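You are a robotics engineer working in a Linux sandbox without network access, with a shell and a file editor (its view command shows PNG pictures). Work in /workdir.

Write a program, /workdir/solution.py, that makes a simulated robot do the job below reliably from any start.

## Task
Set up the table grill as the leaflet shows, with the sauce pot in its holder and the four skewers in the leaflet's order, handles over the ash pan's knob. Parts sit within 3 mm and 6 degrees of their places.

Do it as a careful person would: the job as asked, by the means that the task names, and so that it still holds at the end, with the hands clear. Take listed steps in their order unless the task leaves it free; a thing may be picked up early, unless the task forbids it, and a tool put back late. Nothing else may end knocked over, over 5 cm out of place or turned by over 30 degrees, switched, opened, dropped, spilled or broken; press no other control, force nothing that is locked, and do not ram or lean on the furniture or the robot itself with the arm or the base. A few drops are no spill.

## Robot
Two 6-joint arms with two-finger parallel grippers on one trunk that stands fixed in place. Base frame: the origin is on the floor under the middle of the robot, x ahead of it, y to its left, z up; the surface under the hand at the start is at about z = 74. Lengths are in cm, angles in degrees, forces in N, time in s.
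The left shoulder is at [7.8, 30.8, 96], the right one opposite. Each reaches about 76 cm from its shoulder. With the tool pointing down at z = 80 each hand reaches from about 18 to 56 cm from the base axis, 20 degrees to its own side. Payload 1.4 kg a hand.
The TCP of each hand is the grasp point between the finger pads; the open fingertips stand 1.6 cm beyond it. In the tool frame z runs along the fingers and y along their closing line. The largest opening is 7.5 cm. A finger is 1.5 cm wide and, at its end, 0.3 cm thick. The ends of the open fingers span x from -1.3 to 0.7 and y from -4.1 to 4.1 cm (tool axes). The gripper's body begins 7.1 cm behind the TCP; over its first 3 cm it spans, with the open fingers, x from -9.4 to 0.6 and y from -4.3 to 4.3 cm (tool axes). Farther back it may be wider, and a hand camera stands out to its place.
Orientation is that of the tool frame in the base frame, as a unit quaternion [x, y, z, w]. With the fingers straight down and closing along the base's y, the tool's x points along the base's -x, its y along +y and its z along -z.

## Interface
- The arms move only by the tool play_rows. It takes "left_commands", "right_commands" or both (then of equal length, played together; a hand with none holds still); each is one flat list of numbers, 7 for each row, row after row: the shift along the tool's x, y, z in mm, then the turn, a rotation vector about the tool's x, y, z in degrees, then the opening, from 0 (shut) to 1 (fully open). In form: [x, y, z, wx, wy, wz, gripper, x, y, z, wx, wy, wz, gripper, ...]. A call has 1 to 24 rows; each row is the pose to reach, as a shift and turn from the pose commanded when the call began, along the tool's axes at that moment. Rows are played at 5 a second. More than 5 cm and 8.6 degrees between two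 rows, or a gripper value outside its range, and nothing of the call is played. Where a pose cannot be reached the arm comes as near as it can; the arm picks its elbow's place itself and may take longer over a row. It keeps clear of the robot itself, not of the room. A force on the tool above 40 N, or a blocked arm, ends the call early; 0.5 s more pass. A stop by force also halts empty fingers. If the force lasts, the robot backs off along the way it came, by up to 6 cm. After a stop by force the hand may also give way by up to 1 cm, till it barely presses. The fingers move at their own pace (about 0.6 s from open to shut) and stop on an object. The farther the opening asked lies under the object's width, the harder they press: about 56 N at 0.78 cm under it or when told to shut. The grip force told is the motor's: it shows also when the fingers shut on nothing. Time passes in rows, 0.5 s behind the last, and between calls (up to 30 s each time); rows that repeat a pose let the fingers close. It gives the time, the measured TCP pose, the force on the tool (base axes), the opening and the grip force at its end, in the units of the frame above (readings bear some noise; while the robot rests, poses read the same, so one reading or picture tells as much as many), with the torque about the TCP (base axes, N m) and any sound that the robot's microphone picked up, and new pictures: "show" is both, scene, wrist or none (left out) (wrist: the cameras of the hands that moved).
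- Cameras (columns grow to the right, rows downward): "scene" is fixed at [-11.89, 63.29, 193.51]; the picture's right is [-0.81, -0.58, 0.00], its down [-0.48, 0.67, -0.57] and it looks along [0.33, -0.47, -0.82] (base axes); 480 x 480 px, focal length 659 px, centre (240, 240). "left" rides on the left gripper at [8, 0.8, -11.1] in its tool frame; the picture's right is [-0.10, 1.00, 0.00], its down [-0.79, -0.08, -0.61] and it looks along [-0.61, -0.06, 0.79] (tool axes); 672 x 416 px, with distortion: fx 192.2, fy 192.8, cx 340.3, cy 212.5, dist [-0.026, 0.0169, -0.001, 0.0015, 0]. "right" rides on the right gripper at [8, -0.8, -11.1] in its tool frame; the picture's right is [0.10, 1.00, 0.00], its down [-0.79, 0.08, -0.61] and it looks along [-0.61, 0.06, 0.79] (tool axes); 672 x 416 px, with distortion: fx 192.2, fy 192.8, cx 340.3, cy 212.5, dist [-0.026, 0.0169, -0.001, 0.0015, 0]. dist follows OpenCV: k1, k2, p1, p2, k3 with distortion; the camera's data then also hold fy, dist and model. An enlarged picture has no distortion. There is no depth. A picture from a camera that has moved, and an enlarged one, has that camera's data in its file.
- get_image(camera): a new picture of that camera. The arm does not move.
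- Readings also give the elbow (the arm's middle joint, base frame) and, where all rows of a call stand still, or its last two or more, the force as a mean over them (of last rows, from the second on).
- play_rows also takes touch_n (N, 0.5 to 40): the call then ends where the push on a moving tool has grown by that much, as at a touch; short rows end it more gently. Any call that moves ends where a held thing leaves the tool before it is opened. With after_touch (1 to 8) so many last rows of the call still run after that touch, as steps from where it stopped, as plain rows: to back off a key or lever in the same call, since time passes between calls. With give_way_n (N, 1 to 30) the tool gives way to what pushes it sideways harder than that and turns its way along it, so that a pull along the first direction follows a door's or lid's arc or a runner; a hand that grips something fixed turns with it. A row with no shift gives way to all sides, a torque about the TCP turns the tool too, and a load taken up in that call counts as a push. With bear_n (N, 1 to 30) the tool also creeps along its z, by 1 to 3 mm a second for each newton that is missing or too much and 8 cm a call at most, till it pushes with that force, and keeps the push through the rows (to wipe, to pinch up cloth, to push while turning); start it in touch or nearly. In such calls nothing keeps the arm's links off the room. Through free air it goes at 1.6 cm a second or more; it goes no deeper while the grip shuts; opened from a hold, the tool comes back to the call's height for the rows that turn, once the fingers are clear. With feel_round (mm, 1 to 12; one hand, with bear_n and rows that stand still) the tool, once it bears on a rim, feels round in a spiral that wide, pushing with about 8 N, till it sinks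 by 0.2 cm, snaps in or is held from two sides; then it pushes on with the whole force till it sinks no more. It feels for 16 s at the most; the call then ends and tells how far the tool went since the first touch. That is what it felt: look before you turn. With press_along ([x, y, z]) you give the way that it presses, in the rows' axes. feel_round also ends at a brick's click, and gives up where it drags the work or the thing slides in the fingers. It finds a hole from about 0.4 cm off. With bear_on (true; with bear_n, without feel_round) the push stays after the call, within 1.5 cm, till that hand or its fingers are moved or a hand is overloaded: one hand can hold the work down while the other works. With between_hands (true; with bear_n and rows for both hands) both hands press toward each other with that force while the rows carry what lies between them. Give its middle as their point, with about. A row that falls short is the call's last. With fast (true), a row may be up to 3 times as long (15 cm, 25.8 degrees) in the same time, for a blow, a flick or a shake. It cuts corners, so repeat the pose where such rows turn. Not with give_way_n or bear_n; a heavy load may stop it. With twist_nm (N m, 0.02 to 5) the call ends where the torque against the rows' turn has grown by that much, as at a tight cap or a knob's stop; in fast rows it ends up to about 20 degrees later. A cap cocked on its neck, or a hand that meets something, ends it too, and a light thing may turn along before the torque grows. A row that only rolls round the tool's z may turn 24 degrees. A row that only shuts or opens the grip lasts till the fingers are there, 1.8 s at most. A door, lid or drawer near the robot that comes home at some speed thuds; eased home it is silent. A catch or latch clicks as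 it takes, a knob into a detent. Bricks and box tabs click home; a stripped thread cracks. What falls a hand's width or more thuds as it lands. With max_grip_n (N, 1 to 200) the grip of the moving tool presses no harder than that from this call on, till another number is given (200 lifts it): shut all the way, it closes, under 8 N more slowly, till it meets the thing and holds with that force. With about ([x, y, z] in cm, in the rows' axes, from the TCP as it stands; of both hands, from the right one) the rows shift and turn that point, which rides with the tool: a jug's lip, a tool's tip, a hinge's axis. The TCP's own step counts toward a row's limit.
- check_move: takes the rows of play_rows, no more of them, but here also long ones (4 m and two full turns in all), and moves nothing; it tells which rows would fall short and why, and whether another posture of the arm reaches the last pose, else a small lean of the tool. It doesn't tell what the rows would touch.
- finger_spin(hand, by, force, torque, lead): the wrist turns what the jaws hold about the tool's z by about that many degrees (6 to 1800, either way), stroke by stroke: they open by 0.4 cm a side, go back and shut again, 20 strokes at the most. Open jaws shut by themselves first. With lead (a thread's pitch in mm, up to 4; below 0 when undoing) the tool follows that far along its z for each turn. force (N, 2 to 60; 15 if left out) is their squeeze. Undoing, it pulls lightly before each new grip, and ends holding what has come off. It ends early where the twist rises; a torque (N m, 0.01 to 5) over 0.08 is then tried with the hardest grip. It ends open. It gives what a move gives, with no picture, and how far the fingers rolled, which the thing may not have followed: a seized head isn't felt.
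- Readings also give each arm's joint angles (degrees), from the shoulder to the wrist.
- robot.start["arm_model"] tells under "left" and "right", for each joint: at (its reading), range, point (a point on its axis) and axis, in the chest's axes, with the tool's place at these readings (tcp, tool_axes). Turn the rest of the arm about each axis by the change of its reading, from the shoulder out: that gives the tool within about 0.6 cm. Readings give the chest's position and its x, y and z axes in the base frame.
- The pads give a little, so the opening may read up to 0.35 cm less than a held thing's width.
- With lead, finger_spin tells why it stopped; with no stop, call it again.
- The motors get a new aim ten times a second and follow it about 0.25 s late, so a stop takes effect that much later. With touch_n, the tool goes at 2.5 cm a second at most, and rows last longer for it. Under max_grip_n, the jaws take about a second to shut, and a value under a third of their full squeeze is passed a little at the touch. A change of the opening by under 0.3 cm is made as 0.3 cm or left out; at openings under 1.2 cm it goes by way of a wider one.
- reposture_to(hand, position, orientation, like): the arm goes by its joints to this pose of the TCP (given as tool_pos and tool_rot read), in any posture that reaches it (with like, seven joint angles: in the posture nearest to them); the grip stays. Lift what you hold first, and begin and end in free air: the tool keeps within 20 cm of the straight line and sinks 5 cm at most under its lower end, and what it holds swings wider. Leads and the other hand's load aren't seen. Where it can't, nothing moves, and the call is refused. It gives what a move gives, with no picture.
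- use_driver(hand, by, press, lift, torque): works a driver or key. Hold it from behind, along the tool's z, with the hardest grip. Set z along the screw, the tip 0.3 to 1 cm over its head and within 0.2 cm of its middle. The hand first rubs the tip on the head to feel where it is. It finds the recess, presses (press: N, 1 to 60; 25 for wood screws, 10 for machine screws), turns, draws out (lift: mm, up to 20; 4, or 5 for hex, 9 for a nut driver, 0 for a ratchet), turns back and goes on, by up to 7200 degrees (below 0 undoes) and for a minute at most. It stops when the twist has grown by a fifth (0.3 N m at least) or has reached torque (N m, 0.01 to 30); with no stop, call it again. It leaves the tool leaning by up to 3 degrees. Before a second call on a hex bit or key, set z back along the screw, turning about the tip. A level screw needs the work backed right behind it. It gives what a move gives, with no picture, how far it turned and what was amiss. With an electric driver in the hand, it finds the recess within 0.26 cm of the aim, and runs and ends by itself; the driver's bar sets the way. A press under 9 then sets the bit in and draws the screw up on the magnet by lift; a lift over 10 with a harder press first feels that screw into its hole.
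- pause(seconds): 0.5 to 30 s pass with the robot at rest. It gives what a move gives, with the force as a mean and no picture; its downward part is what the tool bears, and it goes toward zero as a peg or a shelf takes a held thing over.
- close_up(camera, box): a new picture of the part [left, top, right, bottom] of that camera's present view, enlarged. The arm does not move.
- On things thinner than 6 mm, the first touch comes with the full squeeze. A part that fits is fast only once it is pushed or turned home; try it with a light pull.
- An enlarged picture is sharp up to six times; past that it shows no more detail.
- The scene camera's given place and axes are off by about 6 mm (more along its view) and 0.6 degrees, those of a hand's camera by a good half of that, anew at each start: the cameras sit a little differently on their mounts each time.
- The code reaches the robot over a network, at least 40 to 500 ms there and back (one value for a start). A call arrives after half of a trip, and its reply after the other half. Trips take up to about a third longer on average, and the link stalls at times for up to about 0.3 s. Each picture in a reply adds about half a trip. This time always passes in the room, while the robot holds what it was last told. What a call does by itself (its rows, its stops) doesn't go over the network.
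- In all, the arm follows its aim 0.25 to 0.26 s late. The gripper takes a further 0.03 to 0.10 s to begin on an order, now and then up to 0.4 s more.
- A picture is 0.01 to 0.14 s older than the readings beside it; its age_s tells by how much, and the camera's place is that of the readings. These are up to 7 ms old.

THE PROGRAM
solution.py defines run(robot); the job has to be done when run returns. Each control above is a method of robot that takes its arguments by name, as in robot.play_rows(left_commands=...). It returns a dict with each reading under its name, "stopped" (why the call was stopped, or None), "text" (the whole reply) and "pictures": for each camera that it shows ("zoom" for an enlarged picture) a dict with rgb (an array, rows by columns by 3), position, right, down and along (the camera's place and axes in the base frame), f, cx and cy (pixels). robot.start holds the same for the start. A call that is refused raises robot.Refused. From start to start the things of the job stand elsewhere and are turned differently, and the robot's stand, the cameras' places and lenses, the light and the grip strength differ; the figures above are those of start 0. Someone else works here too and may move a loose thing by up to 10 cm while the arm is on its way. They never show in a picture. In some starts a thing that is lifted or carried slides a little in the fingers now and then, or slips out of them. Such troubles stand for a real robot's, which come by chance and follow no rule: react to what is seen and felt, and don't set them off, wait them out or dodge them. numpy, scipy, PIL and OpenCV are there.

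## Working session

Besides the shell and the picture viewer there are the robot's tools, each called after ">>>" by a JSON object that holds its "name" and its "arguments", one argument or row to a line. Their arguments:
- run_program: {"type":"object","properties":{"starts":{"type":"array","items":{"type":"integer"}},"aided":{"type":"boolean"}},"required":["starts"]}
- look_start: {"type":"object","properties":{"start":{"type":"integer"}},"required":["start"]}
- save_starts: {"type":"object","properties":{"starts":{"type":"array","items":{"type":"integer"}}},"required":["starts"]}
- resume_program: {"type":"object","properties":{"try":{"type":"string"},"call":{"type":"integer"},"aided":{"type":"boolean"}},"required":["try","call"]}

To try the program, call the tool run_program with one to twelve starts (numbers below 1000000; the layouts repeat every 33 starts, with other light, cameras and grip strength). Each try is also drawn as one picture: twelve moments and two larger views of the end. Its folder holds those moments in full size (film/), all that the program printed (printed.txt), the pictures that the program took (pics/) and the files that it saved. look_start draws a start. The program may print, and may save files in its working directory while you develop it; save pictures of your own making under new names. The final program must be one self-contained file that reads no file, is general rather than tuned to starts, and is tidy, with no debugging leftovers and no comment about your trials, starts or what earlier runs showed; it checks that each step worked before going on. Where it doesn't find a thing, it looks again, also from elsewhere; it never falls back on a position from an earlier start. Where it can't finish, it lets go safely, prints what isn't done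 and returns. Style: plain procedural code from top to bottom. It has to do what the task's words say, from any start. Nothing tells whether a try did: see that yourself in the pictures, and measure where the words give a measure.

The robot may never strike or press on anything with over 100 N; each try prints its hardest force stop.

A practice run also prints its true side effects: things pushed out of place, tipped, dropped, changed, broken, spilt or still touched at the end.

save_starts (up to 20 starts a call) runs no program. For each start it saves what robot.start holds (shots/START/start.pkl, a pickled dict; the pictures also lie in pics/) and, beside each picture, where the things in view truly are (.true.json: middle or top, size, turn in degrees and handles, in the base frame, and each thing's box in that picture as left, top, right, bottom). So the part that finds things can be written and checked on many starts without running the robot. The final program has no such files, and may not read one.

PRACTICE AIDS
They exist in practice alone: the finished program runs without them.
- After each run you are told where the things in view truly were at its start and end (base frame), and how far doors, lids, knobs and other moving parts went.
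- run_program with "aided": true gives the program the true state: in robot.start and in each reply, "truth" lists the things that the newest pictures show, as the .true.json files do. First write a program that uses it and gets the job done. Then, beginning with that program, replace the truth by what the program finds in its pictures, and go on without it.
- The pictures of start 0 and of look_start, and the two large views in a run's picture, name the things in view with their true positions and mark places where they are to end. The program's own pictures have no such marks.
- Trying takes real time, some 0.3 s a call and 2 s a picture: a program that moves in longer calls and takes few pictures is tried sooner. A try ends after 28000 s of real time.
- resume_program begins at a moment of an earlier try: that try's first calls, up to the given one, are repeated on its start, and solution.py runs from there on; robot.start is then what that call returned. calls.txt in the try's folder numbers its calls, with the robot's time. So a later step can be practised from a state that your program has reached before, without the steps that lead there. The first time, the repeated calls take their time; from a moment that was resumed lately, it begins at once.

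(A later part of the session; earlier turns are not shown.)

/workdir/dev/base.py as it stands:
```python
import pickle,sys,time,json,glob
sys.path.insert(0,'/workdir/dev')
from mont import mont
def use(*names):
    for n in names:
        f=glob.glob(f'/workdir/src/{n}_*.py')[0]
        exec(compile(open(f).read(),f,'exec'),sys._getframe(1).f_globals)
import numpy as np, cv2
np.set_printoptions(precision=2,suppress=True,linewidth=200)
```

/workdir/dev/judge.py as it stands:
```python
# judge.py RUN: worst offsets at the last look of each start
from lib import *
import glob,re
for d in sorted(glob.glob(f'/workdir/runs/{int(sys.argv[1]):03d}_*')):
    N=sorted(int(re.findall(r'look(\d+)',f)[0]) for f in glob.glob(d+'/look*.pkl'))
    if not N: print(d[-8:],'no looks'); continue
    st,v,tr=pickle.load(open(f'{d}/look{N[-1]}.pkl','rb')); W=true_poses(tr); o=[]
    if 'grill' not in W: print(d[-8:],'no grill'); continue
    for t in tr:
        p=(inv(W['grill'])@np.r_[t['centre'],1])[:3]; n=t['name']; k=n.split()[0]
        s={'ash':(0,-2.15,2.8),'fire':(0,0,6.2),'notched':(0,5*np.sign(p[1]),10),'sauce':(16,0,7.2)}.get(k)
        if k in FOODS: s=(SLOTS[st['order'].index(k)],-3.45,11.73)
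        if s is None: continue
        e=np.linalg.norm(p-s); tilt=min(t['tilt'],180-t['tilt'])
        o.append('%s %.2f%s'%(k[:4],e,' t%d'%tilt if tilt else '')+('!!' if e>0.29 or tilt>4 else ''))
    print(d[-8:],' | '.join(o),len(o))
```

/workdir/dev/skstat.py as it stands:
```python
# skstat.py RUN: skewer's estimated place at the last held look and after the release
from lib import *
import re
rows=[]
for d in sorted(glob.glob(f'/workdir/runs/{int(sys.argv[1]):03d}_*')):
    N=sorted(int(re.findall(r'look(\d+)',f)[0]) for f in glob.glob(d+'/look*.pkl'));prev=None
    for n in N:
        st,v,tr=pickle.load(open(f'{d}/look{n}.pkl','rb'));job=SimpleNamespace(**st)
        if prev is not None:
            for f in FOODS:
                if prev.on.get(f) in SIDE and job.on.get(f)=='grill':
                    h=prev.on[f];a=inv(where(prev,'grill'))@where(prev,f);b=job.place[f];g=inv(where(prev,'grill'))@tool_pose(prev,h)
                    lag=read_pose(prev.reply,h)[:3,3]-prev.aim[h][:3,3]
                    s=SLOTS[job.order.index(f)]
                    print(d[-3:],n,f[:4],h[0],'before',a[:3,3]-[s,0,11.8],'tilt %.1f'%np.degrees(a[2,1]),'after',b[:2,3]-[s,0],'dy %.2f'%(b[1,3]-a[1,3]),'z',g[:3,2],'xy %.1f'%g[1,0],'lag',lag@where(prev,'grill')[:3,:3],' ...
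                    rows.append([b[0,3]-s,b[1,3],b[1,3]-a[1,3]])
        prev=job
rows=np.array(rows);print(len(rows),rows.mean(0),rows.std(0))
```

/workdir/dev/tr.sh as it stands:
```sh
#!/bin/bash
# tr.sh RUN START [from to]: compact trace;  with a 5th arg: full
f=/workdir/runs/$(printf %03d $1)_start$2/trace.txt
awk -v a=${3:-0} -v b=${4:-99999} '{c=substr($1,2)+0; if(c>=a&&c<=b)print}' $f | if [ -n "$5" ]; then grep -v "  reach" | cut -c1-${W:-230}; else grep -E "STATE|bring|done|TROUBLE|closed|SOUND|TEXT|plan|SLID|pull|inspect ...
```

```bash
cd /workdir/dev && ./py judge.py 31; ./py skstat.py 31 | tail -5; ./tr.sh 31 19 | head -30; ./tr.sh 31 20 | sed -n '1,200p' | tail -75 | head -40
```

```text
_start13 ash 0.21 | fire 0.12 | notc 0.03 | notc 0.05 | saus 0.10 | maiz 0.05 | pepp 0.14 | chee 0.12 | sauc 0.19 9
_start17 ash 0.27 | fire 0.14 | notc 0.10 | notc 0.06 | saus 0.19 | maiz 0.03 | pepp 0.09 | chee 0.08 | sauc 0.17 9
_start19 ash 20.46!! | fire 29.49!! | notc 42.10!! | notc 37.90!! | saus 27.11!! | maiz 18.02!! | pepp 29.49!! | chee 20.73!! | sauc 32.00!! 9
_start20 ash 0.14 | fire 0.04 | notc 0.01 | notc 0.07 | saus 49.75!! | maiz 36.55!! | pepp 46.47!! | chee 34.00!! | sauc 0.14 9
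_start25 ash 0.16 | fire 0.17 | notc 0.04 | notc 0.05 | saus 0.10 | maiz 0.14 | pepp 0.19 | chee 0.09 | sauc 0.20 9
_start26 ash 0.08 | fire 0.15 | notc 0.06 | notc 0.09 | saus 0.08 | maiz 0.07 | pepp 0.14 | chee 0.12 | sauc 0.04 9
_start30 ash 0.12 | fire 0.13 | notc 0.16 | notc 0.16 | saus 0.23 | maiz 0.08 | pepp 0.14 | chee 0.21 | sauc 0.17 9
_start32 ash 0.09 | fire 0.08 | notc 0.12 t1 | notc 0.06 | saus 0.18 | maiz 0.15 | pepp 0.10 | chee 0.21 | sauc 0.13 9
t32 86 maiz r before [0.08 0.09 0.84] tilt 0.3 after [0.11 0.02] dy -0.07 z [ 0.    0.05 -1.  ] xy -1.0 lag [ 0.04  0.05 -0.05] r 33
t32 93 pepp r before [-0.02  0.02  0.83] tilt 0.0 after [0.04 0.06] dy 0.03 z [ 0.    0.01 -1.  ] xy -1.0 lag [-0.04  0.02  0.01] r 35
t32 100 chee r before [0.06 0.06 0.87] tilt 0.2 after [ 0.02 -0.23] dy -0.29 z [-0.    0.01 -1.  ] xy -1.0 lag [-0.01  0.05  0.05] r 35
t32 105 chee r before [0.02 0.   0.77] tilt -0.1 after [-0.02 -0.08] dy -0.08 z [-0.   -0.01 -1.  ] xy -1.0 lag [-0.02  0.   -0.01] r 35
27 [ 0.01  0.   -0.01] [0.06 0.09 0.12]
[25 52 108] STATE ash pan
[25 52 116] plan 7 [ 41.99  12.43  74.     0.     0.   -57.57] [('ash pan', 'left')]
[39 109 154] closed ash pan 3.55 [-0.16 -0.06 -0.01 -0.02  0.12  0.06]
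[42 117 162] TEXT DROP ash pan [ 2.12 -2.61  0.98]
[43 119 163] TROUBLE dropped ash pan
[45 126 168] STATE ash pan
[51 136 180] STATE ash pan
[51 136 181] TROUBLE there is no room to work at the grill
[51 136 181] STATE ash pan
[51 136 182] TROUBLE there is no room to work at the grill
[51 136 182] STATE ash pan
[51 136 182] TROUBLE there is no room to work at the grill
[51 136 182] STATE ash pan
[51 136 183] TROUBLE there is no room to work at the grill
[51 136 183] STATE ash pan
[51 136 183] TROUBLE there is no room to work at the grill
[51 136 183] STATE ash pan
[51 136 183] TROUBLE there is no room to work at the grill
[51 136 183] STATE ash pan
[51 136 184] TROUBLE there is no room to work at the grill
[51 136 184] STATE ash pan
[51 136 184] TROUBLE there is no room to work at the grill
[51 136 184] STATE ash pan
[51 136 185] TROUBLE there is no room to work at the grill
[51 136 185] STATE ash pan
[51 136 185] TROUBLE there is no room to work at the grill
[51 136 185] STATE ash pan
[51 136 186] TROUBLE there is no room to work at the grill
[51 136 186] STATE ash pan
[51 136 186] TROUBLE there is no room to work at the grill
[513 1245 1187] STATE sausage
[513 1245 1188] bring sausage inf left 0 True
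[513 1245 1189] TROUBLE there is no room to work at the grill
[513 1245 1189] STATE sausage
[513 1245 1190] bring sausage inf left 0 True
[513 1245 1191] TROUBLE there is no room to work at the grill
[513 1245 1191] STATE sausage
[513 1245 1192] bring sausage inf left 0 True
[513 1245 1193] TROUBLE there is no room to work at the grill
[513 1245 1193] STATE sausage
[513 1245 1194] bring sausage inf left 0 True
[513 1245 1195] TROUBLE there is no room to work at the grill
[513 1245 1195] STATE sausage
[513 1245 1196] bring sausage inf left 0 True
[513 1245 1197] TROUBLE there is no room to work at the grill
[513 1245 1197] STATE sausage
[513 1245 1199] bring sausage inf left 0 True
[513 1245 1199] TROUBLE there is no room to work at the grill
[513 1245 1199] STATE sausage
[513 1245 1200] bring sausage inf left 0 True
[513 1245 1201] TROUBLE there is no room to work at the grill
[513 1245 1201] STATE sausage
[513 1245 1203] bring sausage inf left 0 True
[513 1245 1203] TROUBLE there is no room to work at the grill
[513 1245 1203] STATE sausage
[513 1245 1205] bring sausage inf left 0 True
[513 1245 1206] TROUBLE there is no room to work at the grill
[513 1245 1206] STATE sausage
[513 1245 1207] bring sausage inf left 0 True
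[513 1245 1208] TROUBLE there is no room to work at the grill
[513 1245 1208] STATE sausage
[513 1245 1209] bring sausage inf left 0 True
[513 1245 1210] TROUBLE there is no room to work at the grill
[513 1245 1210] STATE sausage
[513 1245 1211] bring sausage inf left 0 True
[513 1245 1212] TROUBLE there is no room to work at the grill
[513 1245 1212] STATE sausage
[513 1245 1214] bring sausage inf left 0 True
[513 1245 1215] TROUBLE there is no room to work at the grill
[513 1245 1215] STATE sausage
```

```bash
cd /workdir && cat src/g_plan.py
```

```text
# ---------------------------------------------------------------- the relief of the table, and grasps

CELL, CORNER, CELLS = 0.4, np.array([0.0, -104.0]), (280, 470)
PLATFORM = box(0, 16, -48, 48, TABLE, 85)


def relief(placed, margin=0.0):
    """The height of these (name, pose) pairs over each cell of the table, widened by a margin."""
    heights = np.full(CELLS, TABLE, np.float32)
    solids = [carry(T, solid.reshape(-1, 3)) for name, T in placed for solid in SHAPES[name]["bulk"]] + [PLATFORM.reshape(-1, 3)]
    for corners in sorted(solids, key=lambda corners: corners[:, 2].max()):
        outline = cv2.convexHull(np.rint((corners[:, :2] - CORNER)[:, ::-1] / CELL * 16).astype(np.int32))
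        cv2.fillConvexPoly(heights, outline, float(corners[:, 2].max()), shift=4)
    size = 2 * int(round(margin / CELL)) + 1
    return cv2.dilate(heights, cv2.getStructuringElement(cv2.MORPH_ELLIPSE, (size, size)))


def under(grid, points):
    cells = np.clip((points[..., :2] - CORNER.astype(np.float32)) / CELL + 0.5, 0, np.array(CELLS, np.float32) - 1).astype(int)
    return grid[cells[..., 0], cells[..., 1]]


def spread_out(poses, points):
    """The points as each of many poses carries them."""
    return in_camera(np.eye(4), poses, points)


def standing(job, leave=()):
    """The (name, pose) pairs of all things that no hand holds."""
    gone = [n for name in job.on if name in leave or job.on[name] in SIDE for n in with_load(job, name)]
    return [(name, where(job, name)) for name in job.place if name not in gone]


def wire(solids, step):
    """Points along the edges of solids."""
    points = []
    for low, high in solids:
        for a, b in [*zip(low, high), *zip(low, np.roll(low, 1, 0)), *zip(high, np.roll(high, 1, 0))]:
            points += list(np.linspace(a, b, int(np.linalg.norm(b - a) / step) + 2))
    points = np.array(points)
    return points[np.unique(np.rint(points / (0.6 * step)), axis=0, return_index=True)[1]]


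BODY = wire(hand_solids(7.5)[-2:-1] + CAMERA_SOLIDS + [rod(-4.4, 0, 3.2, -14, -9.3, sides=8)], 2.0)
SKIN = {name: wire(shape["bulk"], 2.0) for name, shape in SHAPES.items()}


def finger_points(opening):
    """Points on the fingers, whose backs count as running straight from tip to root."""
    solids, points = np.array(finger_solids(opening)), []
    for inner, _, back, front in np.vstack([solids[[0, 6], 0], solids[:, 1]]):
        back[0] = np.interp(back[2], (-6.9, 1.55), (-10, -0.65))
        points += [inner, *np.linspace(front, back, int((front[0] - back[0]) / 1.3) + 2)]
    return np.array(points)


def pinch(point, heading, tilt):
    """A tool whose fingers close across the heading and lean toward it by tilt."""
    return shift(*point) @ spin(2, heading) @ spin(1, -tilt) @ DOWN


def grasps_for(name):
    """Each grasp is the tool's pose on the thing, the thing's width there, the openings before and after it, and a cost."""
    tilts = (-12, 0, 12, 24, 35, 44)
    if name == "ash pan":
        grasps = [(pinch((0, -1.5, 2.5), h, t), 3.6, 5.4, abs(t) / 25) for h in (0, 180) for t in tilts[:-1]]
        grasps += [(pinch((0, -1.9, 1.9), -90, t), 2.58, 4.4, 4 + t / 25) for t in (0, 12, 24)]
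    elif name == "grate":
        grasps = [(pinch((0, 0, 2.4), h, t), 0.72, 2.8, abs(t) / 25) for h in (0, 180) for t in tilts]
        grasps += [(pinch((0, 0, 2.4), h, t), 3.8, 5.6, 0.4 + abs(t) / 15) for h in (-90, 90) for t in tilts]
    elif name in RAILS:
        grasps = [(pinch((x, 0, 5.0), h, t), 0.3, 2.2, abs(x) / 4 + abs(t) / 30) for x in (-4.8, 0, 4.8) for h in (0, 180) for t in tilts]
    elif name == "pot":
        grasps = [(pinch((0, 0, 3.4), h, t), 4.9, 6.8, t / 30) for h in range(0, 360, 30) for t in (0, 15, 30, 42)]
    elif name == "grill":
        spots = [((x, y, 7.9), h, abs(x) / 12) for x in (-6, 0, 6) for y in (-6.31, 6.31) for h in (0, 180)]
        spots += [((x, 0, 7.9), h, 1.0) for x in (-10.81, 10.81) for h in (-90, 90)]
        grasps = [(pinch(p, h, t), 0.37, 2.8, cost + t / 30) for p, h, cost in spots for t in (0, 18, 36)]
    else:
        grasps = [(shift(0, y, 0) @ spin(1, lean) @ pinch((0, 0, 0.5), h, t), 1.58, 3.1, (-9.4 - y) / 4 + abs(t) / 35 + abs(lean) / 25 + (h < 0) / 3)
                  for y in (-9.4, -12.4) for h in (-90, 90) for t in tilts for lean in (-20, 0, 20)]
    grasps = [grasp for grasp in grasps if depth_outside(SHAPES[name], carry(grasp[0], BODY)).min() > 1.2]
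    slack = 1.2 if name == "ash pan" else 3.6 if name in RAILS else 2.6
    return [{"number": k, "pose": T, "width": width, "opening": opening, "release": min(width + slack, 7.5), "cost": cost}
            for k, (T, width, opening, cost) in enumerate(grasps)]


GRASPS = {name: grasps_for(name) for name in ("grill", "ash pan", "grate", "pot", *RAILS, *FOODS)}


EXTREMES = np.array([(x, y * s, z) for x, y, z in ((0.6, 4.1, 1.6), (-1.3, 4.1, 1.6), (1, 5.4, -4.5), (-5.4, 5.4, -4.5), (-10, 6.4, -6.9), (10.3, 2, -11), (10.3, 2, -13.5))
                     for s in (-1, 1)])


def reach_cost(job, hand, tools, rise=7.0, spare=0.0):
    """The cost of holding the tool in each of these poses and a little above it; infinite out of reach or at the robot's body."""
    room = np.minimum(joint_room(joints_to(job, hand, tools)), joint_room(joints_to(job, hand, shift(0, 0, rise) @ tools)) + 2) - spare
    x, y, z = np.moveaxis(spread_out(tools, EXTREMES), 2, 0)
    body = np.minimum(np.maximum(x - 16.6, z - 85.6), np.hypot(x - 6, np.abs(y) - 30) - 7.5).min(1)
    return np.where((room > 5) & (body > 1.3), (np.maximum(15 - room, 0) / 7) ** 2 + np.maximum(3 - body, 0), np.inf)


def crowding(grids, tools, opening):
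    """The cost of what stands close to the open hand in these poses; infinite where the hand would touch it."""
    fingers, body = spread_out(tools, finger_points(opening)), spread_out(tools, BODY)
    tight, wide = ((under(grids[k], fingers) > fingers[..., 2] + 0.15).any(1) | (under(grids[k + 1], body) > body[..., 2] - 0.6 - k).any(1)
                   for k in (0, 1))
    return np.where(tight, np.inf, 2.0 * wide)


def surroundings(placed):
    return [relief(placed, margin) for margin in (0.0, 0.8, 1.6)]


def grasp_costs(job, name, poses, grids=None, opening="opening"):
    """The cost of each hand's each grasp on a thing in each of these poses, among what the grids hold."""
    costs = np.zeros((2, len(GRASPS[name]), len(poses)))
    for k, grasp in enumerate(GRASPS[name]):
        held = job.on[name] in SIDE and job.grasp[job.on[name]]["number"] == k
        tools = poses @ (inv(job.place[name]) if held else grasp["pose"])
        costs[:, k] = [reach_cost(job, hand, tools, spare=3 * (opening == "release" and not held)) + grasp["cost"] / 2 for hand in SIDE]
        some = np.isfinite(costs[:, k]).any(0)
        if grids is not None and some.any():
            costs[:, k, some] += crowding(grids, tools[some], grasp[opening])
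    return costs


# ---------------------------------------------------------------- where the parts belong, and how they get there

PAN_STOP, PAN_START = 3.7, 13.4


def seats_for(job, name):
    """The poses on the grill in which a part is in its place."""
    if name in FOODS:
        return [shift(SLOTS[job.order.index(name)], 0, 11.8)]
    return seats_on(job, name, "grill")[:1 if name == "ash pan" else None]


def nearest_seat(job, name):
    """The seat that a part on the grill is closest to."""
    T = job.place[name]
    seats = [seat @ spin(2, yaw_of(inv(seat) @ T)) for seat in seats_for(job, name)] if name == "pot" else seats_for(job, name)
    return min(seats, key=lambda seat: np.dot(gap(seat, T), (1, 0.05)))


def seat_costs(job, name, grills, seat, grids=None):
    """The cost of each hand's each grasp for bringing a part to a seat, for each of these poses of the grill."""
    if name != "ash pan":
        return grasp_costs(job, name, grills @ seat, grids, "release")
    return np.maximum(*(grasp_costs(job, name, grills @ shift(0, -out, 0.3) @ seat, grids, "release") for out in (PAN_STOP, PAN_START)))


def lifting_costs(job, name, leave=()):
    """The cost of each hand's each grasp on a thing as it stands; of a held thing, only the present grasp is to be had."""
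    hand = job.on[name]
    if hand not in SIDE:
        return grasp_costs(job, name, where(job, name)[None], surroundings(standing(job, [name, *leave])))[..., 0] + job.setbacks[name]
    costs = np.full(job.setbacks[name].shape, np.inf)
    costs[list(SIDE).index(hand), job.grasp[hand]["number"]] = 0
    return costs


def seating_costs(job, name, grill):
    """The costs for each hand, grasp and seat, with the grill in this pose."""
    load = with_load(job, "grill")
    grids = surroundings([(n, grill @ inv(where(job, "grill")) @ T if n in load else T) for n, T in standing(job, [name])])
    return np.concatenate([seat_costs(job, name, grill[None], seat, grids) for seat in seats_for(job, name)], 2) + job.setbacks[name][..., None]


def cheapest(costs):
    """The least cost, and the hand, the grasp's number and any further index that go with it."""
    side, *rest = np.unravel_index(costs.argmin(), costs.shape)
    return costs.min(), list(SIDE)[side], *rest


def filled(x0, x1, y0, y1, step=2.0):
    return flats(np.linspace(x0, x1, int((x1 - x0) / step) + 2), np.linspace(y0, y1, int((y1 - y0) / step) + 2), [0], 0)[:, :3, 3]


def footprint(name):
    low, high = SHAPES[name]["corners"].min(0), SHAPES[name]["corners"].max(0)
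    if name == "ash pan":
        return np.vstack([filled(-8, 8, -0.3, 12), filled(-1.3, 1.3, -3.1, 0)])
    return SKIN[name] if name == "pot" else filled(low[0], high[0], low[1], high[1])


def distances(taken):
    """For each cell the distance to the nearest cell that is taken."""
    return np.minimum(cv2.distanceTransform((~taken).astype(np.uint8), cv2.DIST_L2, 5) * CELL, 50)


def parking(job, name, seating, way=None):
    """The best way to set a thing down elsewhere on the table, clear of the grill's way, so that it can go to its seat from there."""
    x0, x1, y0, y1 = job.table
    here, others = where(job, name), standing(job, [name])
    spots = flats(np.arange(x0, min(x1, 66), 1.5), np.arange(y0, y1, 1.5), yaw_of(here) + np.arange(0, 360, 20),
                  TABLE + (1.4 if name in FOODS else 0))
    spots = spots[np.linalg.norm(spots[:, :2, 3] - here[:2, 3], axis=1) < 45]
    taken = relief(others) > TABLE + 0.1
    points = spread_out(spots, footprint(name))
    room = under(distances(taken if way is None else taken | swept(way)), points).min(1)
    overhang = np.maximum([x0, y0] - points[..., :2], points[..., :2] - [x1, y1]).max((1, 2)).clip(0)
    extra = np.maximum(3.5 - room, 0) / 2 + overhang / 2 + np.linalg.norm(spots[:, :2, 3] - here[:2, 3], axis=1) / 25
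    index = np.flatnonzero((overhang <= (3 if name in ("ash pan", "grate") else 0)) & (room > 1.2))
    index = index[np.argsort(extra[index])[:1500]]
    if not len(index):
        return np.inf, None, None, None
    there = grasp_costs(job, name, spots[index], surroundings(others))
    later = there if way is None else grasp_costs(job, name, spots[index], surroundings(standing(job, [name, "grill"]) + built_up(name, way[-1])))
    onward = (later + seating.min(2)[..., None]).min((0, 1))
    cost, hand, grasp, spot = cheapest(lifting_costs(job, name)[..., None] + there + onward + extra[index])
    return cost, hand, GRASPS[name][grasp], spots[index[spot]]


# ---------------------------------------------------------------- where the grill has to stand, and its way there

PARTS = ("ash pan", "grate", *RAILS, "pot", *FOODS)
GRILL_LOW = np.vstack([filled(-11, 11, -6.5, 6.5), [(x, y, 0) for x in (-12.6, 12.6) for y in (-5.6, 5.6)]])
GRILL_HIGH = np.vstack([rod(16, 0, 2.8, 0, 0, sides=10)[0], [(13, 0, 0), (16, 0, 0)]])
LANE = np.vstack([filled(-8.5, 8.5, -21, -6.5), filled(-4, 4, -25, -21)])
SECOND_GRASP = 5.0


def built_up(name, grill):
    """The grill in this pose with the tall parts that it bears when the named one is due, as (name, pose) pairs."""
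    tall = [(RAILS[0], shift(0, -5, 7)), (RAILS[1], shift(0, 5, 7)), ("pot", shift(16, 0, 5))]
    return [("grill", grill)] + [(part, grill @ T) for part, T in tall if PARTS.index(part) < PARTS.index(name) and name not in RAILS]


def working_costs(job, grills):
    """How hard each part is to bring in for each of these poses of the grill: from where it is, and once it is set down anew."""
    work, middle, live = {}, flat(85, 0, 0), np.ones(len(grills), bool)
    for name in PARTS:
        if job.on[name] == "grill" or not live.any():
            continue
        grids, costs = surroundings(built_up(name, middle)), []
        free = lifting_costs(job, name, ["grill"])
        lifting = np.repeat(free[..., None], live.sum(), 2)
        if job.on[name] not in SIDE:
            beside = middle @ np.linalg.inv(grills[live]) @ where(job, name)
            near = np.linalg.norm(beside[:, :2, 3] - middle[:2, 3], axis=1) < 36
            for k in np.flatnonzero(np.isfinite(free).any(0) & near.any()):
                lifting[:, k, near] += crowding(grids, beside[near] @ GRASPS[name][k]["pose"], GRASPS[name][k]["opening"])
        again = np.inf if name in RAILS else SECOND_GRASP + 3 * (name in FOODS) + (lifting.min((0, 1)) if np.isfinite(free).any() else 0)
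        for seat in seats_for(job, name)[:1 if name == "pot" else None]:
            held = middle @ (shift(0, -PAN_STOP, 0.3) if name == "ash pan" else np.eye(4)) @ seat
            tight = np.array([crowding(grids, (held @ grasp["pose"])[None], grasp["release"]) for grasp in GRASPS[name]])
            seating = seat_costs(job, name, grills[live], seat) + tight
            anew = 1.5 * seating.min((0, 1))
            pairs = (lifting.min(1) + seating.min(1)).min(0) if name == "pot" else (lifting + seating).min((0, 1))
            costs.append((np.minimum(pairs, anew + again), anew))
        work[name] = np.full((2, len(grills)), np.inf)
        work[name][:, live] = np.reshape(costs, (-1, 2, 2, live.sum())).min(1).mean(0) if name in RAILS else np.min(costs, 0)
        live &= np.isfinite(work[name][int(job.on[name] is None)])
    return work


def grill_ways(job, loose):
    """Some cheap ways for the grill for each choice of loose things to clear away, as (cost, those things, its poses)."""
    here, (x0, x1, _, _) = where(job, "grill"), job.table
    axes = [here[k, 3] + 2.0 * np.arange(min((low - here[k, 3]) // 2, 0), max((high - here[k, 3]) // 2, 0) + 1)
            for k, low, high in ((0, 34, 60), (1, -36, 14))] + [yaw_of(here) + np.arange(0, 360, 10.0)]
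    grills = flats(*axes)
    number = np.arange(len(grills)).reshape([len(axis) for axis in axes])
    start = number[np.abs(axes[0] - here[0, 3]).argmin(), np.abs(axes[1] - here[1, 3]).argmin(), 0]
    low, high, lane = (spread_out(grills, points) for points in (GRILL_LOW, GRILL_HIGH, LANE))
    rooms, lanes = {}, {}
    for name in ["fixed"] + loose:
        heights = relief(standing(job, loose + ["grill"]) if name == "fixed" else [(name, where(job, name))])
        clear = distances(heights > TABLE + 0.1)
        room = np.minimum(under(clear, low).min(1), under(distances(heights > TABLE + 3.5), high).min(1))
        if name == "fixed":
            room = np.minimum(room, np.minimum(low[..., 0].min(1) - x0 + 2.5, x1 + 6 - low[..., 0].max(1)))
        rooms[name] = np.where(room >= min(1.6, max(room[start] - 0.3, 0.1)), room, 0)
        lanes[name] = (under(clear, lane).min(1) > 1.2) | (name == "ash pan") | (job.on["ash pan"] == "grill")
    ends = np.zeros(number.shape, bool)
    ends[np.unravel_index(start, number.shape)[0] % 2::2, np.unravel_index(start, number.shape)[1] % 2::2, ::2] = True
    ends = ends.ravel() & (rooms["fixed"] > 0) & lanes["fixed"]
    costs = working_costs(job, grills[ends])
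    steps = []
    for i, j, k in itertools.product((-1, 0, 1), repeat=3):
        a = number[max(-i, 0):len(axes[0]) - max(i, 0), max(-j, 0):len(axes[1]) - max(j, 0)]
        b = np.roll(number, (-i, -j, -k), (0, 1, 2))[max(-i, 0):len(axes[0]) - max(i, 0), max(-j, 0):len(axes[1]) - max(j, 0)]
        steps.append(np.c_[a.ravel(), b.ravel(), np.full(a.size, 0.2 * np.sqrt(i * i + j * j + k * k) + 1e-6)])
    steps = np.vstack(steps)
    a, b = steps[:, 0].astype(int), steps[:, 1].astype(int)
    ways = []
    for cleared in (c for count in range(len(loose) + 1) for c in itertools.combinations(loose, count)):
        kept = [name for name in rooms if name not in cleared]
        room, work = np.min([rooms[name] for name in kept], 0), np.full(len(grills), np.inf)
        work[ends] = sum(cost[int(name in cleared)] for name, cost in costs.items())
        tight, free = np.maximum(4 - room, 0), room[b] > 0
        graph = csr_matrix((steps[free, 2] * (1 + tight[b[free]]), (a[free], b[free])), (len(grills),) * 2)
        length, before = dijkstra(graph, indices=start, return_predecessors=True)
        cost = np.where(np.all([lanes[name] for name in kept], 0), work + length + (length > 0) * (5 + 4 * job.chores + tight), np.inf)
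        cost += sum((3 if name == "pot" else 6) + 6 * job.chores for name in cleared)
        for end in set(best_apart(grills, -cost, 6, 5, 25)) & set(np.flatnonzero(np.isfinite(cost))):
            way = [end]
            while way[-1] != start:
                way.append(before[way[-1]])
            ways.append((cost[end], cleared, grills[way[::-1]]))
    return sorted(ways, key=lambda way: way[0])


def swept(way):
    """The cells that the grill passes over on its way, with the lane that the ash pan needs at its end."""
    taken = np.zeros(CELLS, np.uint8)
    for points in [*spread_out(way, GRILL_LOW), *spread_out(way, GRILL_HIGH), carry(way[-1], LANE)]:
        cv2.fillConvexPoly(taken, cv2.convexHull(np.rint((points[:, :2] - CORNER)[:, ::-1] / CELL).astype(np.int32)), 1)
    return distances(taken > 0) < 1.2


def route(job, name):
    """The cheapest way for a part to its seat, as its cost, the hand, the grasp, and the seat or else a spot to grasp it anew."""
    seating = seating_costs(job, name, where(job, "grill"))
    cost, hand, k, seat = cheapest(lifting_costs(job, name)[..., None] + seating)
    if cost > SECOND_GRASP and name not in RAILS:
        detour, other, grasp, spot = parking(job, name, seating)
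        if detour + SECOND_GRASP < cost:
            return detour + SECOND_GRASP, other, grasp, None, spot
    return cost, hand, GRASPS[name][k], seats_for(job, name)[seat], None


def grill_plan(job):
    """The grill's way and the moves that clear it, each as (name, hand, grasp, spot); None if there is none."""
    loose = [name for name in PARTS if job.on[name] is None and name not in job.lost and np.isfinite(lifting_costs(job, name).min())]
    least, best, known = np.inf, None, job.place
    for total, cleared, way in grill_ways(job, loose)[:30]:
        job.place, moves = dict(known), []
        for name in sorted(cleared, key=lambda name: SHAPES[name]["radius"]):
            if total < least:
                grids = surroundings(built_up(name, way[-1]))
                seating = np.concatenate([seat_costs(job, name, way[-1:], seat, grids) for seat in seats_for(job, name)], 2)
                cost, hand, grasp, job.place[name] = parking(job, name, np.minimum(seating, 3 * SECOND_GRASP), way)
                moves.append((name, hand, grasp, job.place[name]))
                total += cost / 2
        job.place["grill"] = way[-1]
        if total < least and job.on["ash pan"] != "grill":
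            total += min(route(job, "ash pan")[0], 60) / 2
        if total < least:
            least, best = total, (way, moves)
    job.place = known
    return best
```

View /workdir/runs/031_start30/film.png

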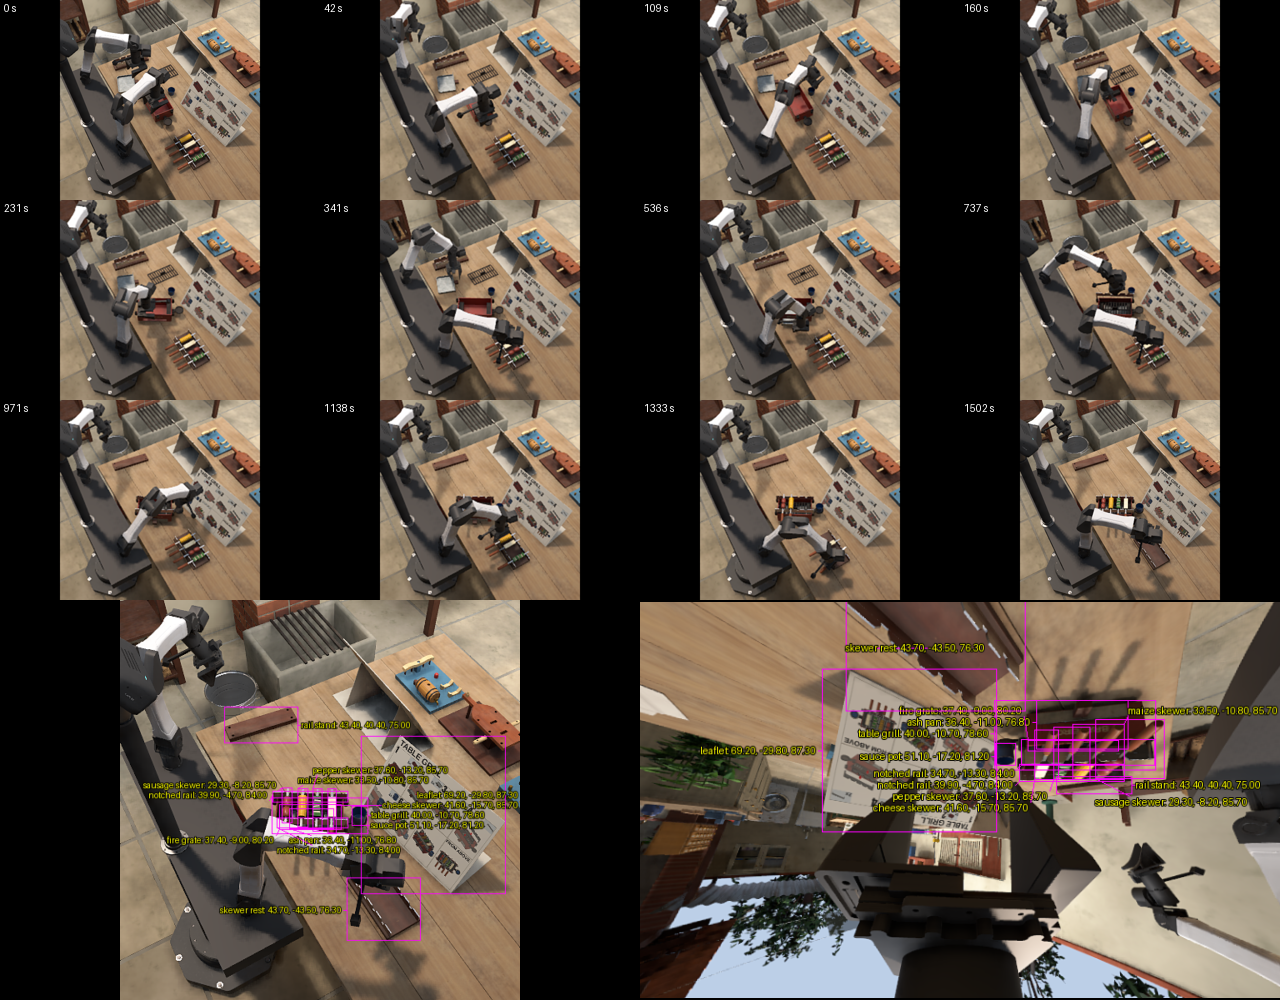

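```bash
cd /workdir/dev && ./tr.sh 31 20 | grep -n -m1 "STATE sausage"; awk '/STATE sausage/{f=1} f' ../runs/031_start20/trace.txt | cut -c1-200 | head -50; ls ../runs/031_start20/state_* ../runs/031_start19/state_* | tail -30; cat lib.py
```

```text
41:[428 1037 1033] STATE sausage
[428 1037 1033] STATE sausage
[435 1056 1045]   register 0 0.82 [-0.19  0.24 -0.19  0.82  1.15 -0.03]
[435 1056 1046]   locate skewer rest share 0.68 colour 0.32 length 4839 [ 38.77 -64.24  74.  ] 96
[435 1056 1046]   locate skewer rest share 0.68 colour 0.30 length 4841 [ 38.79 -64.28  74.  ] -84
[435 1056 1046]   locate skewer rest share 0.49 colour 0.22 length 5215 [ 38.25 -59.66  74.  ] -84
[435 1056 1046] STATE sausage
[442 1069 1058]   register 3 0.59 [ 0.91 -0.72 -0.62 -0.81 -0.03 -0.79]
[442 1069 1059]   register 3 0.59 [ 0.05  0.48  0.09  0.53 -0.06  0.18]
[442 1069 1059] look 75 rl corr 0.19 0.9 *grill 0.75/6535 *ash p 0.60/2572 *pot 0.80/624 *first 0.75/3637 *secon 0.72/2659 sausa 0.32/922 maize 0.22/726 peppe 0.30/1984 chees 0.36/999  | ash pan true 
[442 1069 1059] inspected ash p [-0.03  0.02 -0.    0.18] grate [-0.05  0.02  0.06  0.41] first [0.1  0.   0.06 0.49] secon [-0.01  0.05  0.01  0.41] pot [0.12 0.05 0.09 1.49]
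[442 1069 1059] STATE sausage
[442 1069 1060] bring sausage 7.18 right 7 False
[447 1087 1071]   register 3 0.65 [ 0.23  0.15  0.38  0.02  0.47 -0.16]
[447 1087 1071] look 76 r corr 0.42 0.5 *sausa 0.47/1510 maize 0.38/1395 peppe 0.34/2617 chees 0.37/1751 
[448 1094 1074]   reach [0.43 0.78] [-0.31  0.28 -0.73]
[449 1097 1076]   reach [0.07 0.07] [-0.05  0.04  0.06]
[451 1097 1077] look 77 r corr 0.04 0.3 *sausa 0.43/1562 maize 0.18/1423 peppe 0.30/2878 chees 0.35/1884 
[451 1097 1077] home sausage None 3.60 [0.15 0.07]
[452 1103 1080]   reach [0.28 0.17] [-0.27  0.05  0.14]
[453 1107 1082]   reach [0.12 0.03] [0.11 0.05 0.02]
[455 1107 1084]   register 3 0.61 [-0.02 -0.09  0.08 -0.13 -0.21  0.09]
[455 1107 1084] look 78 r corr 0.14 0.2 *sausa 0.42/1675 maize 0.22/1422 peppe 0.30/3367 chees 0.32/1967 
[455 1107 1084] home sausage None 0 [0.1  0.01]
[456 1110 1086] closed sausage 0.00 [ 0.06  0.01 -0.02  0.19 -0.01  0.63]
[457 1112 1086] TROUBLE the fingers did not get the sausage
[459 1119 1090] STATE sausage
[459 1119 1091] bring sausage 7.34 right 10 False
[463 1127 1097]   register 3 0.66 [ 0.1  -0.   -0.11  0.34 -0.36 -0.11]
[463 1127 1098] look 79 r corr 0.20 0.7 *sausa 0.50/1473 maize 0.17/1262 peppe 0.35/2292 chees 0.35/1725 
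[464 1134 1101]   reach [0.09 0.06] [-0.02 -0.08 -0.04]
[466 1134 1102] look 80 r corr 0.09 0.3 *sausa 0.50/1492 maize 0.12/1259 peppe 0.27/2996 chees 0.28/1857 
[466 1134 1102] home sausage None 3.60 [0.09 0.09]
[467 1140 1105]   reach [0.32 0.52] [-0.28  0.1  -0.5 ]
[468 1144 1107]   reach [0.41 0.29] [ 0.3  -0.25  0.24]
[469 1147 1109]   reach [0.33 0.14] [-0.29  0.11 -0.1 ]
[471 1147 1111]   register 3 0.58 [-0.1   0.1   0.12 -0.44  1.3  -0.03]
[471 1147 1111] look 81 r corr 0.06 1.2 *sausa 0.35/1539 maize 0.23/1009 peppe 0.22/3394 chees 0.24/1938 
[471 1147 1111]   locate sausage share 0.60 colour 0.00 length 1243 [ 38.29 -62.07  77.3 ] -85
[471 1147 1111]   locate sausage share 0.49 colour 0.00 length 1598 [ 38.18 -62.    77.3 ] 93
[471 1147 1112]   locate sausage share 0.68 colour 0.00 length 1245 [ 45.77 -58.78  75.42] 97
[471 1147 1112]   locate sausage share 0.43 colour 0.00 length 57 [ 43.78 -67.17  75.46] -0
[471 1147 1112]   locate sausage share 0.00 colour 0.00 length 0 [ 44.43 -67.23  75.4 ] -177
[471 1147 1112] TROUBLE the sausage is not seen where it was
[473 1156 1116] STATE sausage
[478 1165 1124]   register 2 0.71 [-0.28  0.05 -0.18 -0.22 -0.65  0.47]
[478 1165 1125]   locate sausage share 0.71 colour 0.01 length 1328 [ 38.27 -62.08  77.29] -84
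[478 1165 1125]   locate sausage share 0.58 colour 0.00 length 1102 [ 38.36 -62.09  77.29] 96
[478 1165 1125]   locate sausage share 0.29 colour 0.39 length 1355 [ 25.69 -61.76  75.29] -1
[478 1165 1125]   locate sausage share 0.27 colour 0.33 length 1025 [ 25.9  -72.72  75.3 ] -178
[478 1165 1125]   locate sausage share 0.22 colour 0.00 length 1591 [ 27.61 -64.57  75.37] -80
../runs/031_start19/state_25.pkl
../runs/031_start19/state_45.pkl
../runs/031_start19/state_51.pkl
../runs/031_start20/state_119.pkl
../runs/031_start20/state_170.pkl
../runs/031_start20/state_186.pkl
../runs/031_start20/state_205.pkl
../runs/031_start20/state_210.pkl
../runs/031_start20/state_24.pkl
../runs/031_start20/state_274.pkl
../runs/031_start20/state_335.pkl
../runs/031_start20/state_387.pkl
../runs/031_start20/state_428.pkl
../runs/031_start20/state_435.pkl
../runs/031_start20/state_442.pkl
../runs/031_start20/state_459.pkl
../runs/031_start20/state_473.pkl
../runs/031_start20/state_513.pkl
from base import *
import glob as _g
for _f in sorted(_g.glob('/workdir/src/*.py')): exec(compile(open(_f).read(),_f,'exec'))
from mot1 import true_poses,overlay,start_truth
VERB=[]
def TRACE(*a): VERB.append(' '.join(('%.2f'%x if isinstance(x,(float,np.floating)) else str(x)) for x in a))
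def TRACE_LOOK(*a): pass
def TRACE_SAVE(*a): pass
def TRACE_STATE(*a): pass
def revive(v):
    for p in v['pictures']:
        if p['rgb'].ndim<3: p['rgb']=cv2.imdecode(p['rgb'],1)
        t=p['rgb'].astype(np.float32);p['tones']=[cv2.GaussianBlur(t,(0,0),s) for s in (0.8,1.6,3.2)]
    return v
def rd(run,s): return glob.glob(f'/workdir/runs/{int(run):03d}_*{s}')[0] if not os.path.exists(f'/workdir/runs/{int(run):03d}_start{s}') else f'/workdir/runs/{int(run):03d}_start{s}'
import os
def load_look(run,s,n):
    st,v,tr=pickle.load(open(rd(run,s)+f"/look{n}.pkl","rb"));v["more"]=[revive(w) for w in v.get("more",[])];return SimpleNamespace(**{'unsure':set(),'handled':set(),**st}),revive(v),tr
def load_views(run,s,tag='survey'):
    st,vs,tr=pickle.load(open(rd(run,s)+f'/{tag}.pkl','rb'));return SimpleNamespace(**{'unsure':set(),'handled':set(),**st}),[[revive(v) for v in x] for x in vs]
def draw(job,v,scale=1):
    return [np.ascontiguousarray(overlay(p,v['tool']@p['mount'],[(SHAPES[n],where(job,n)) for n in job.place],scale,[(v['cover'],v['tool'])])) for p in v['pictures']]
```

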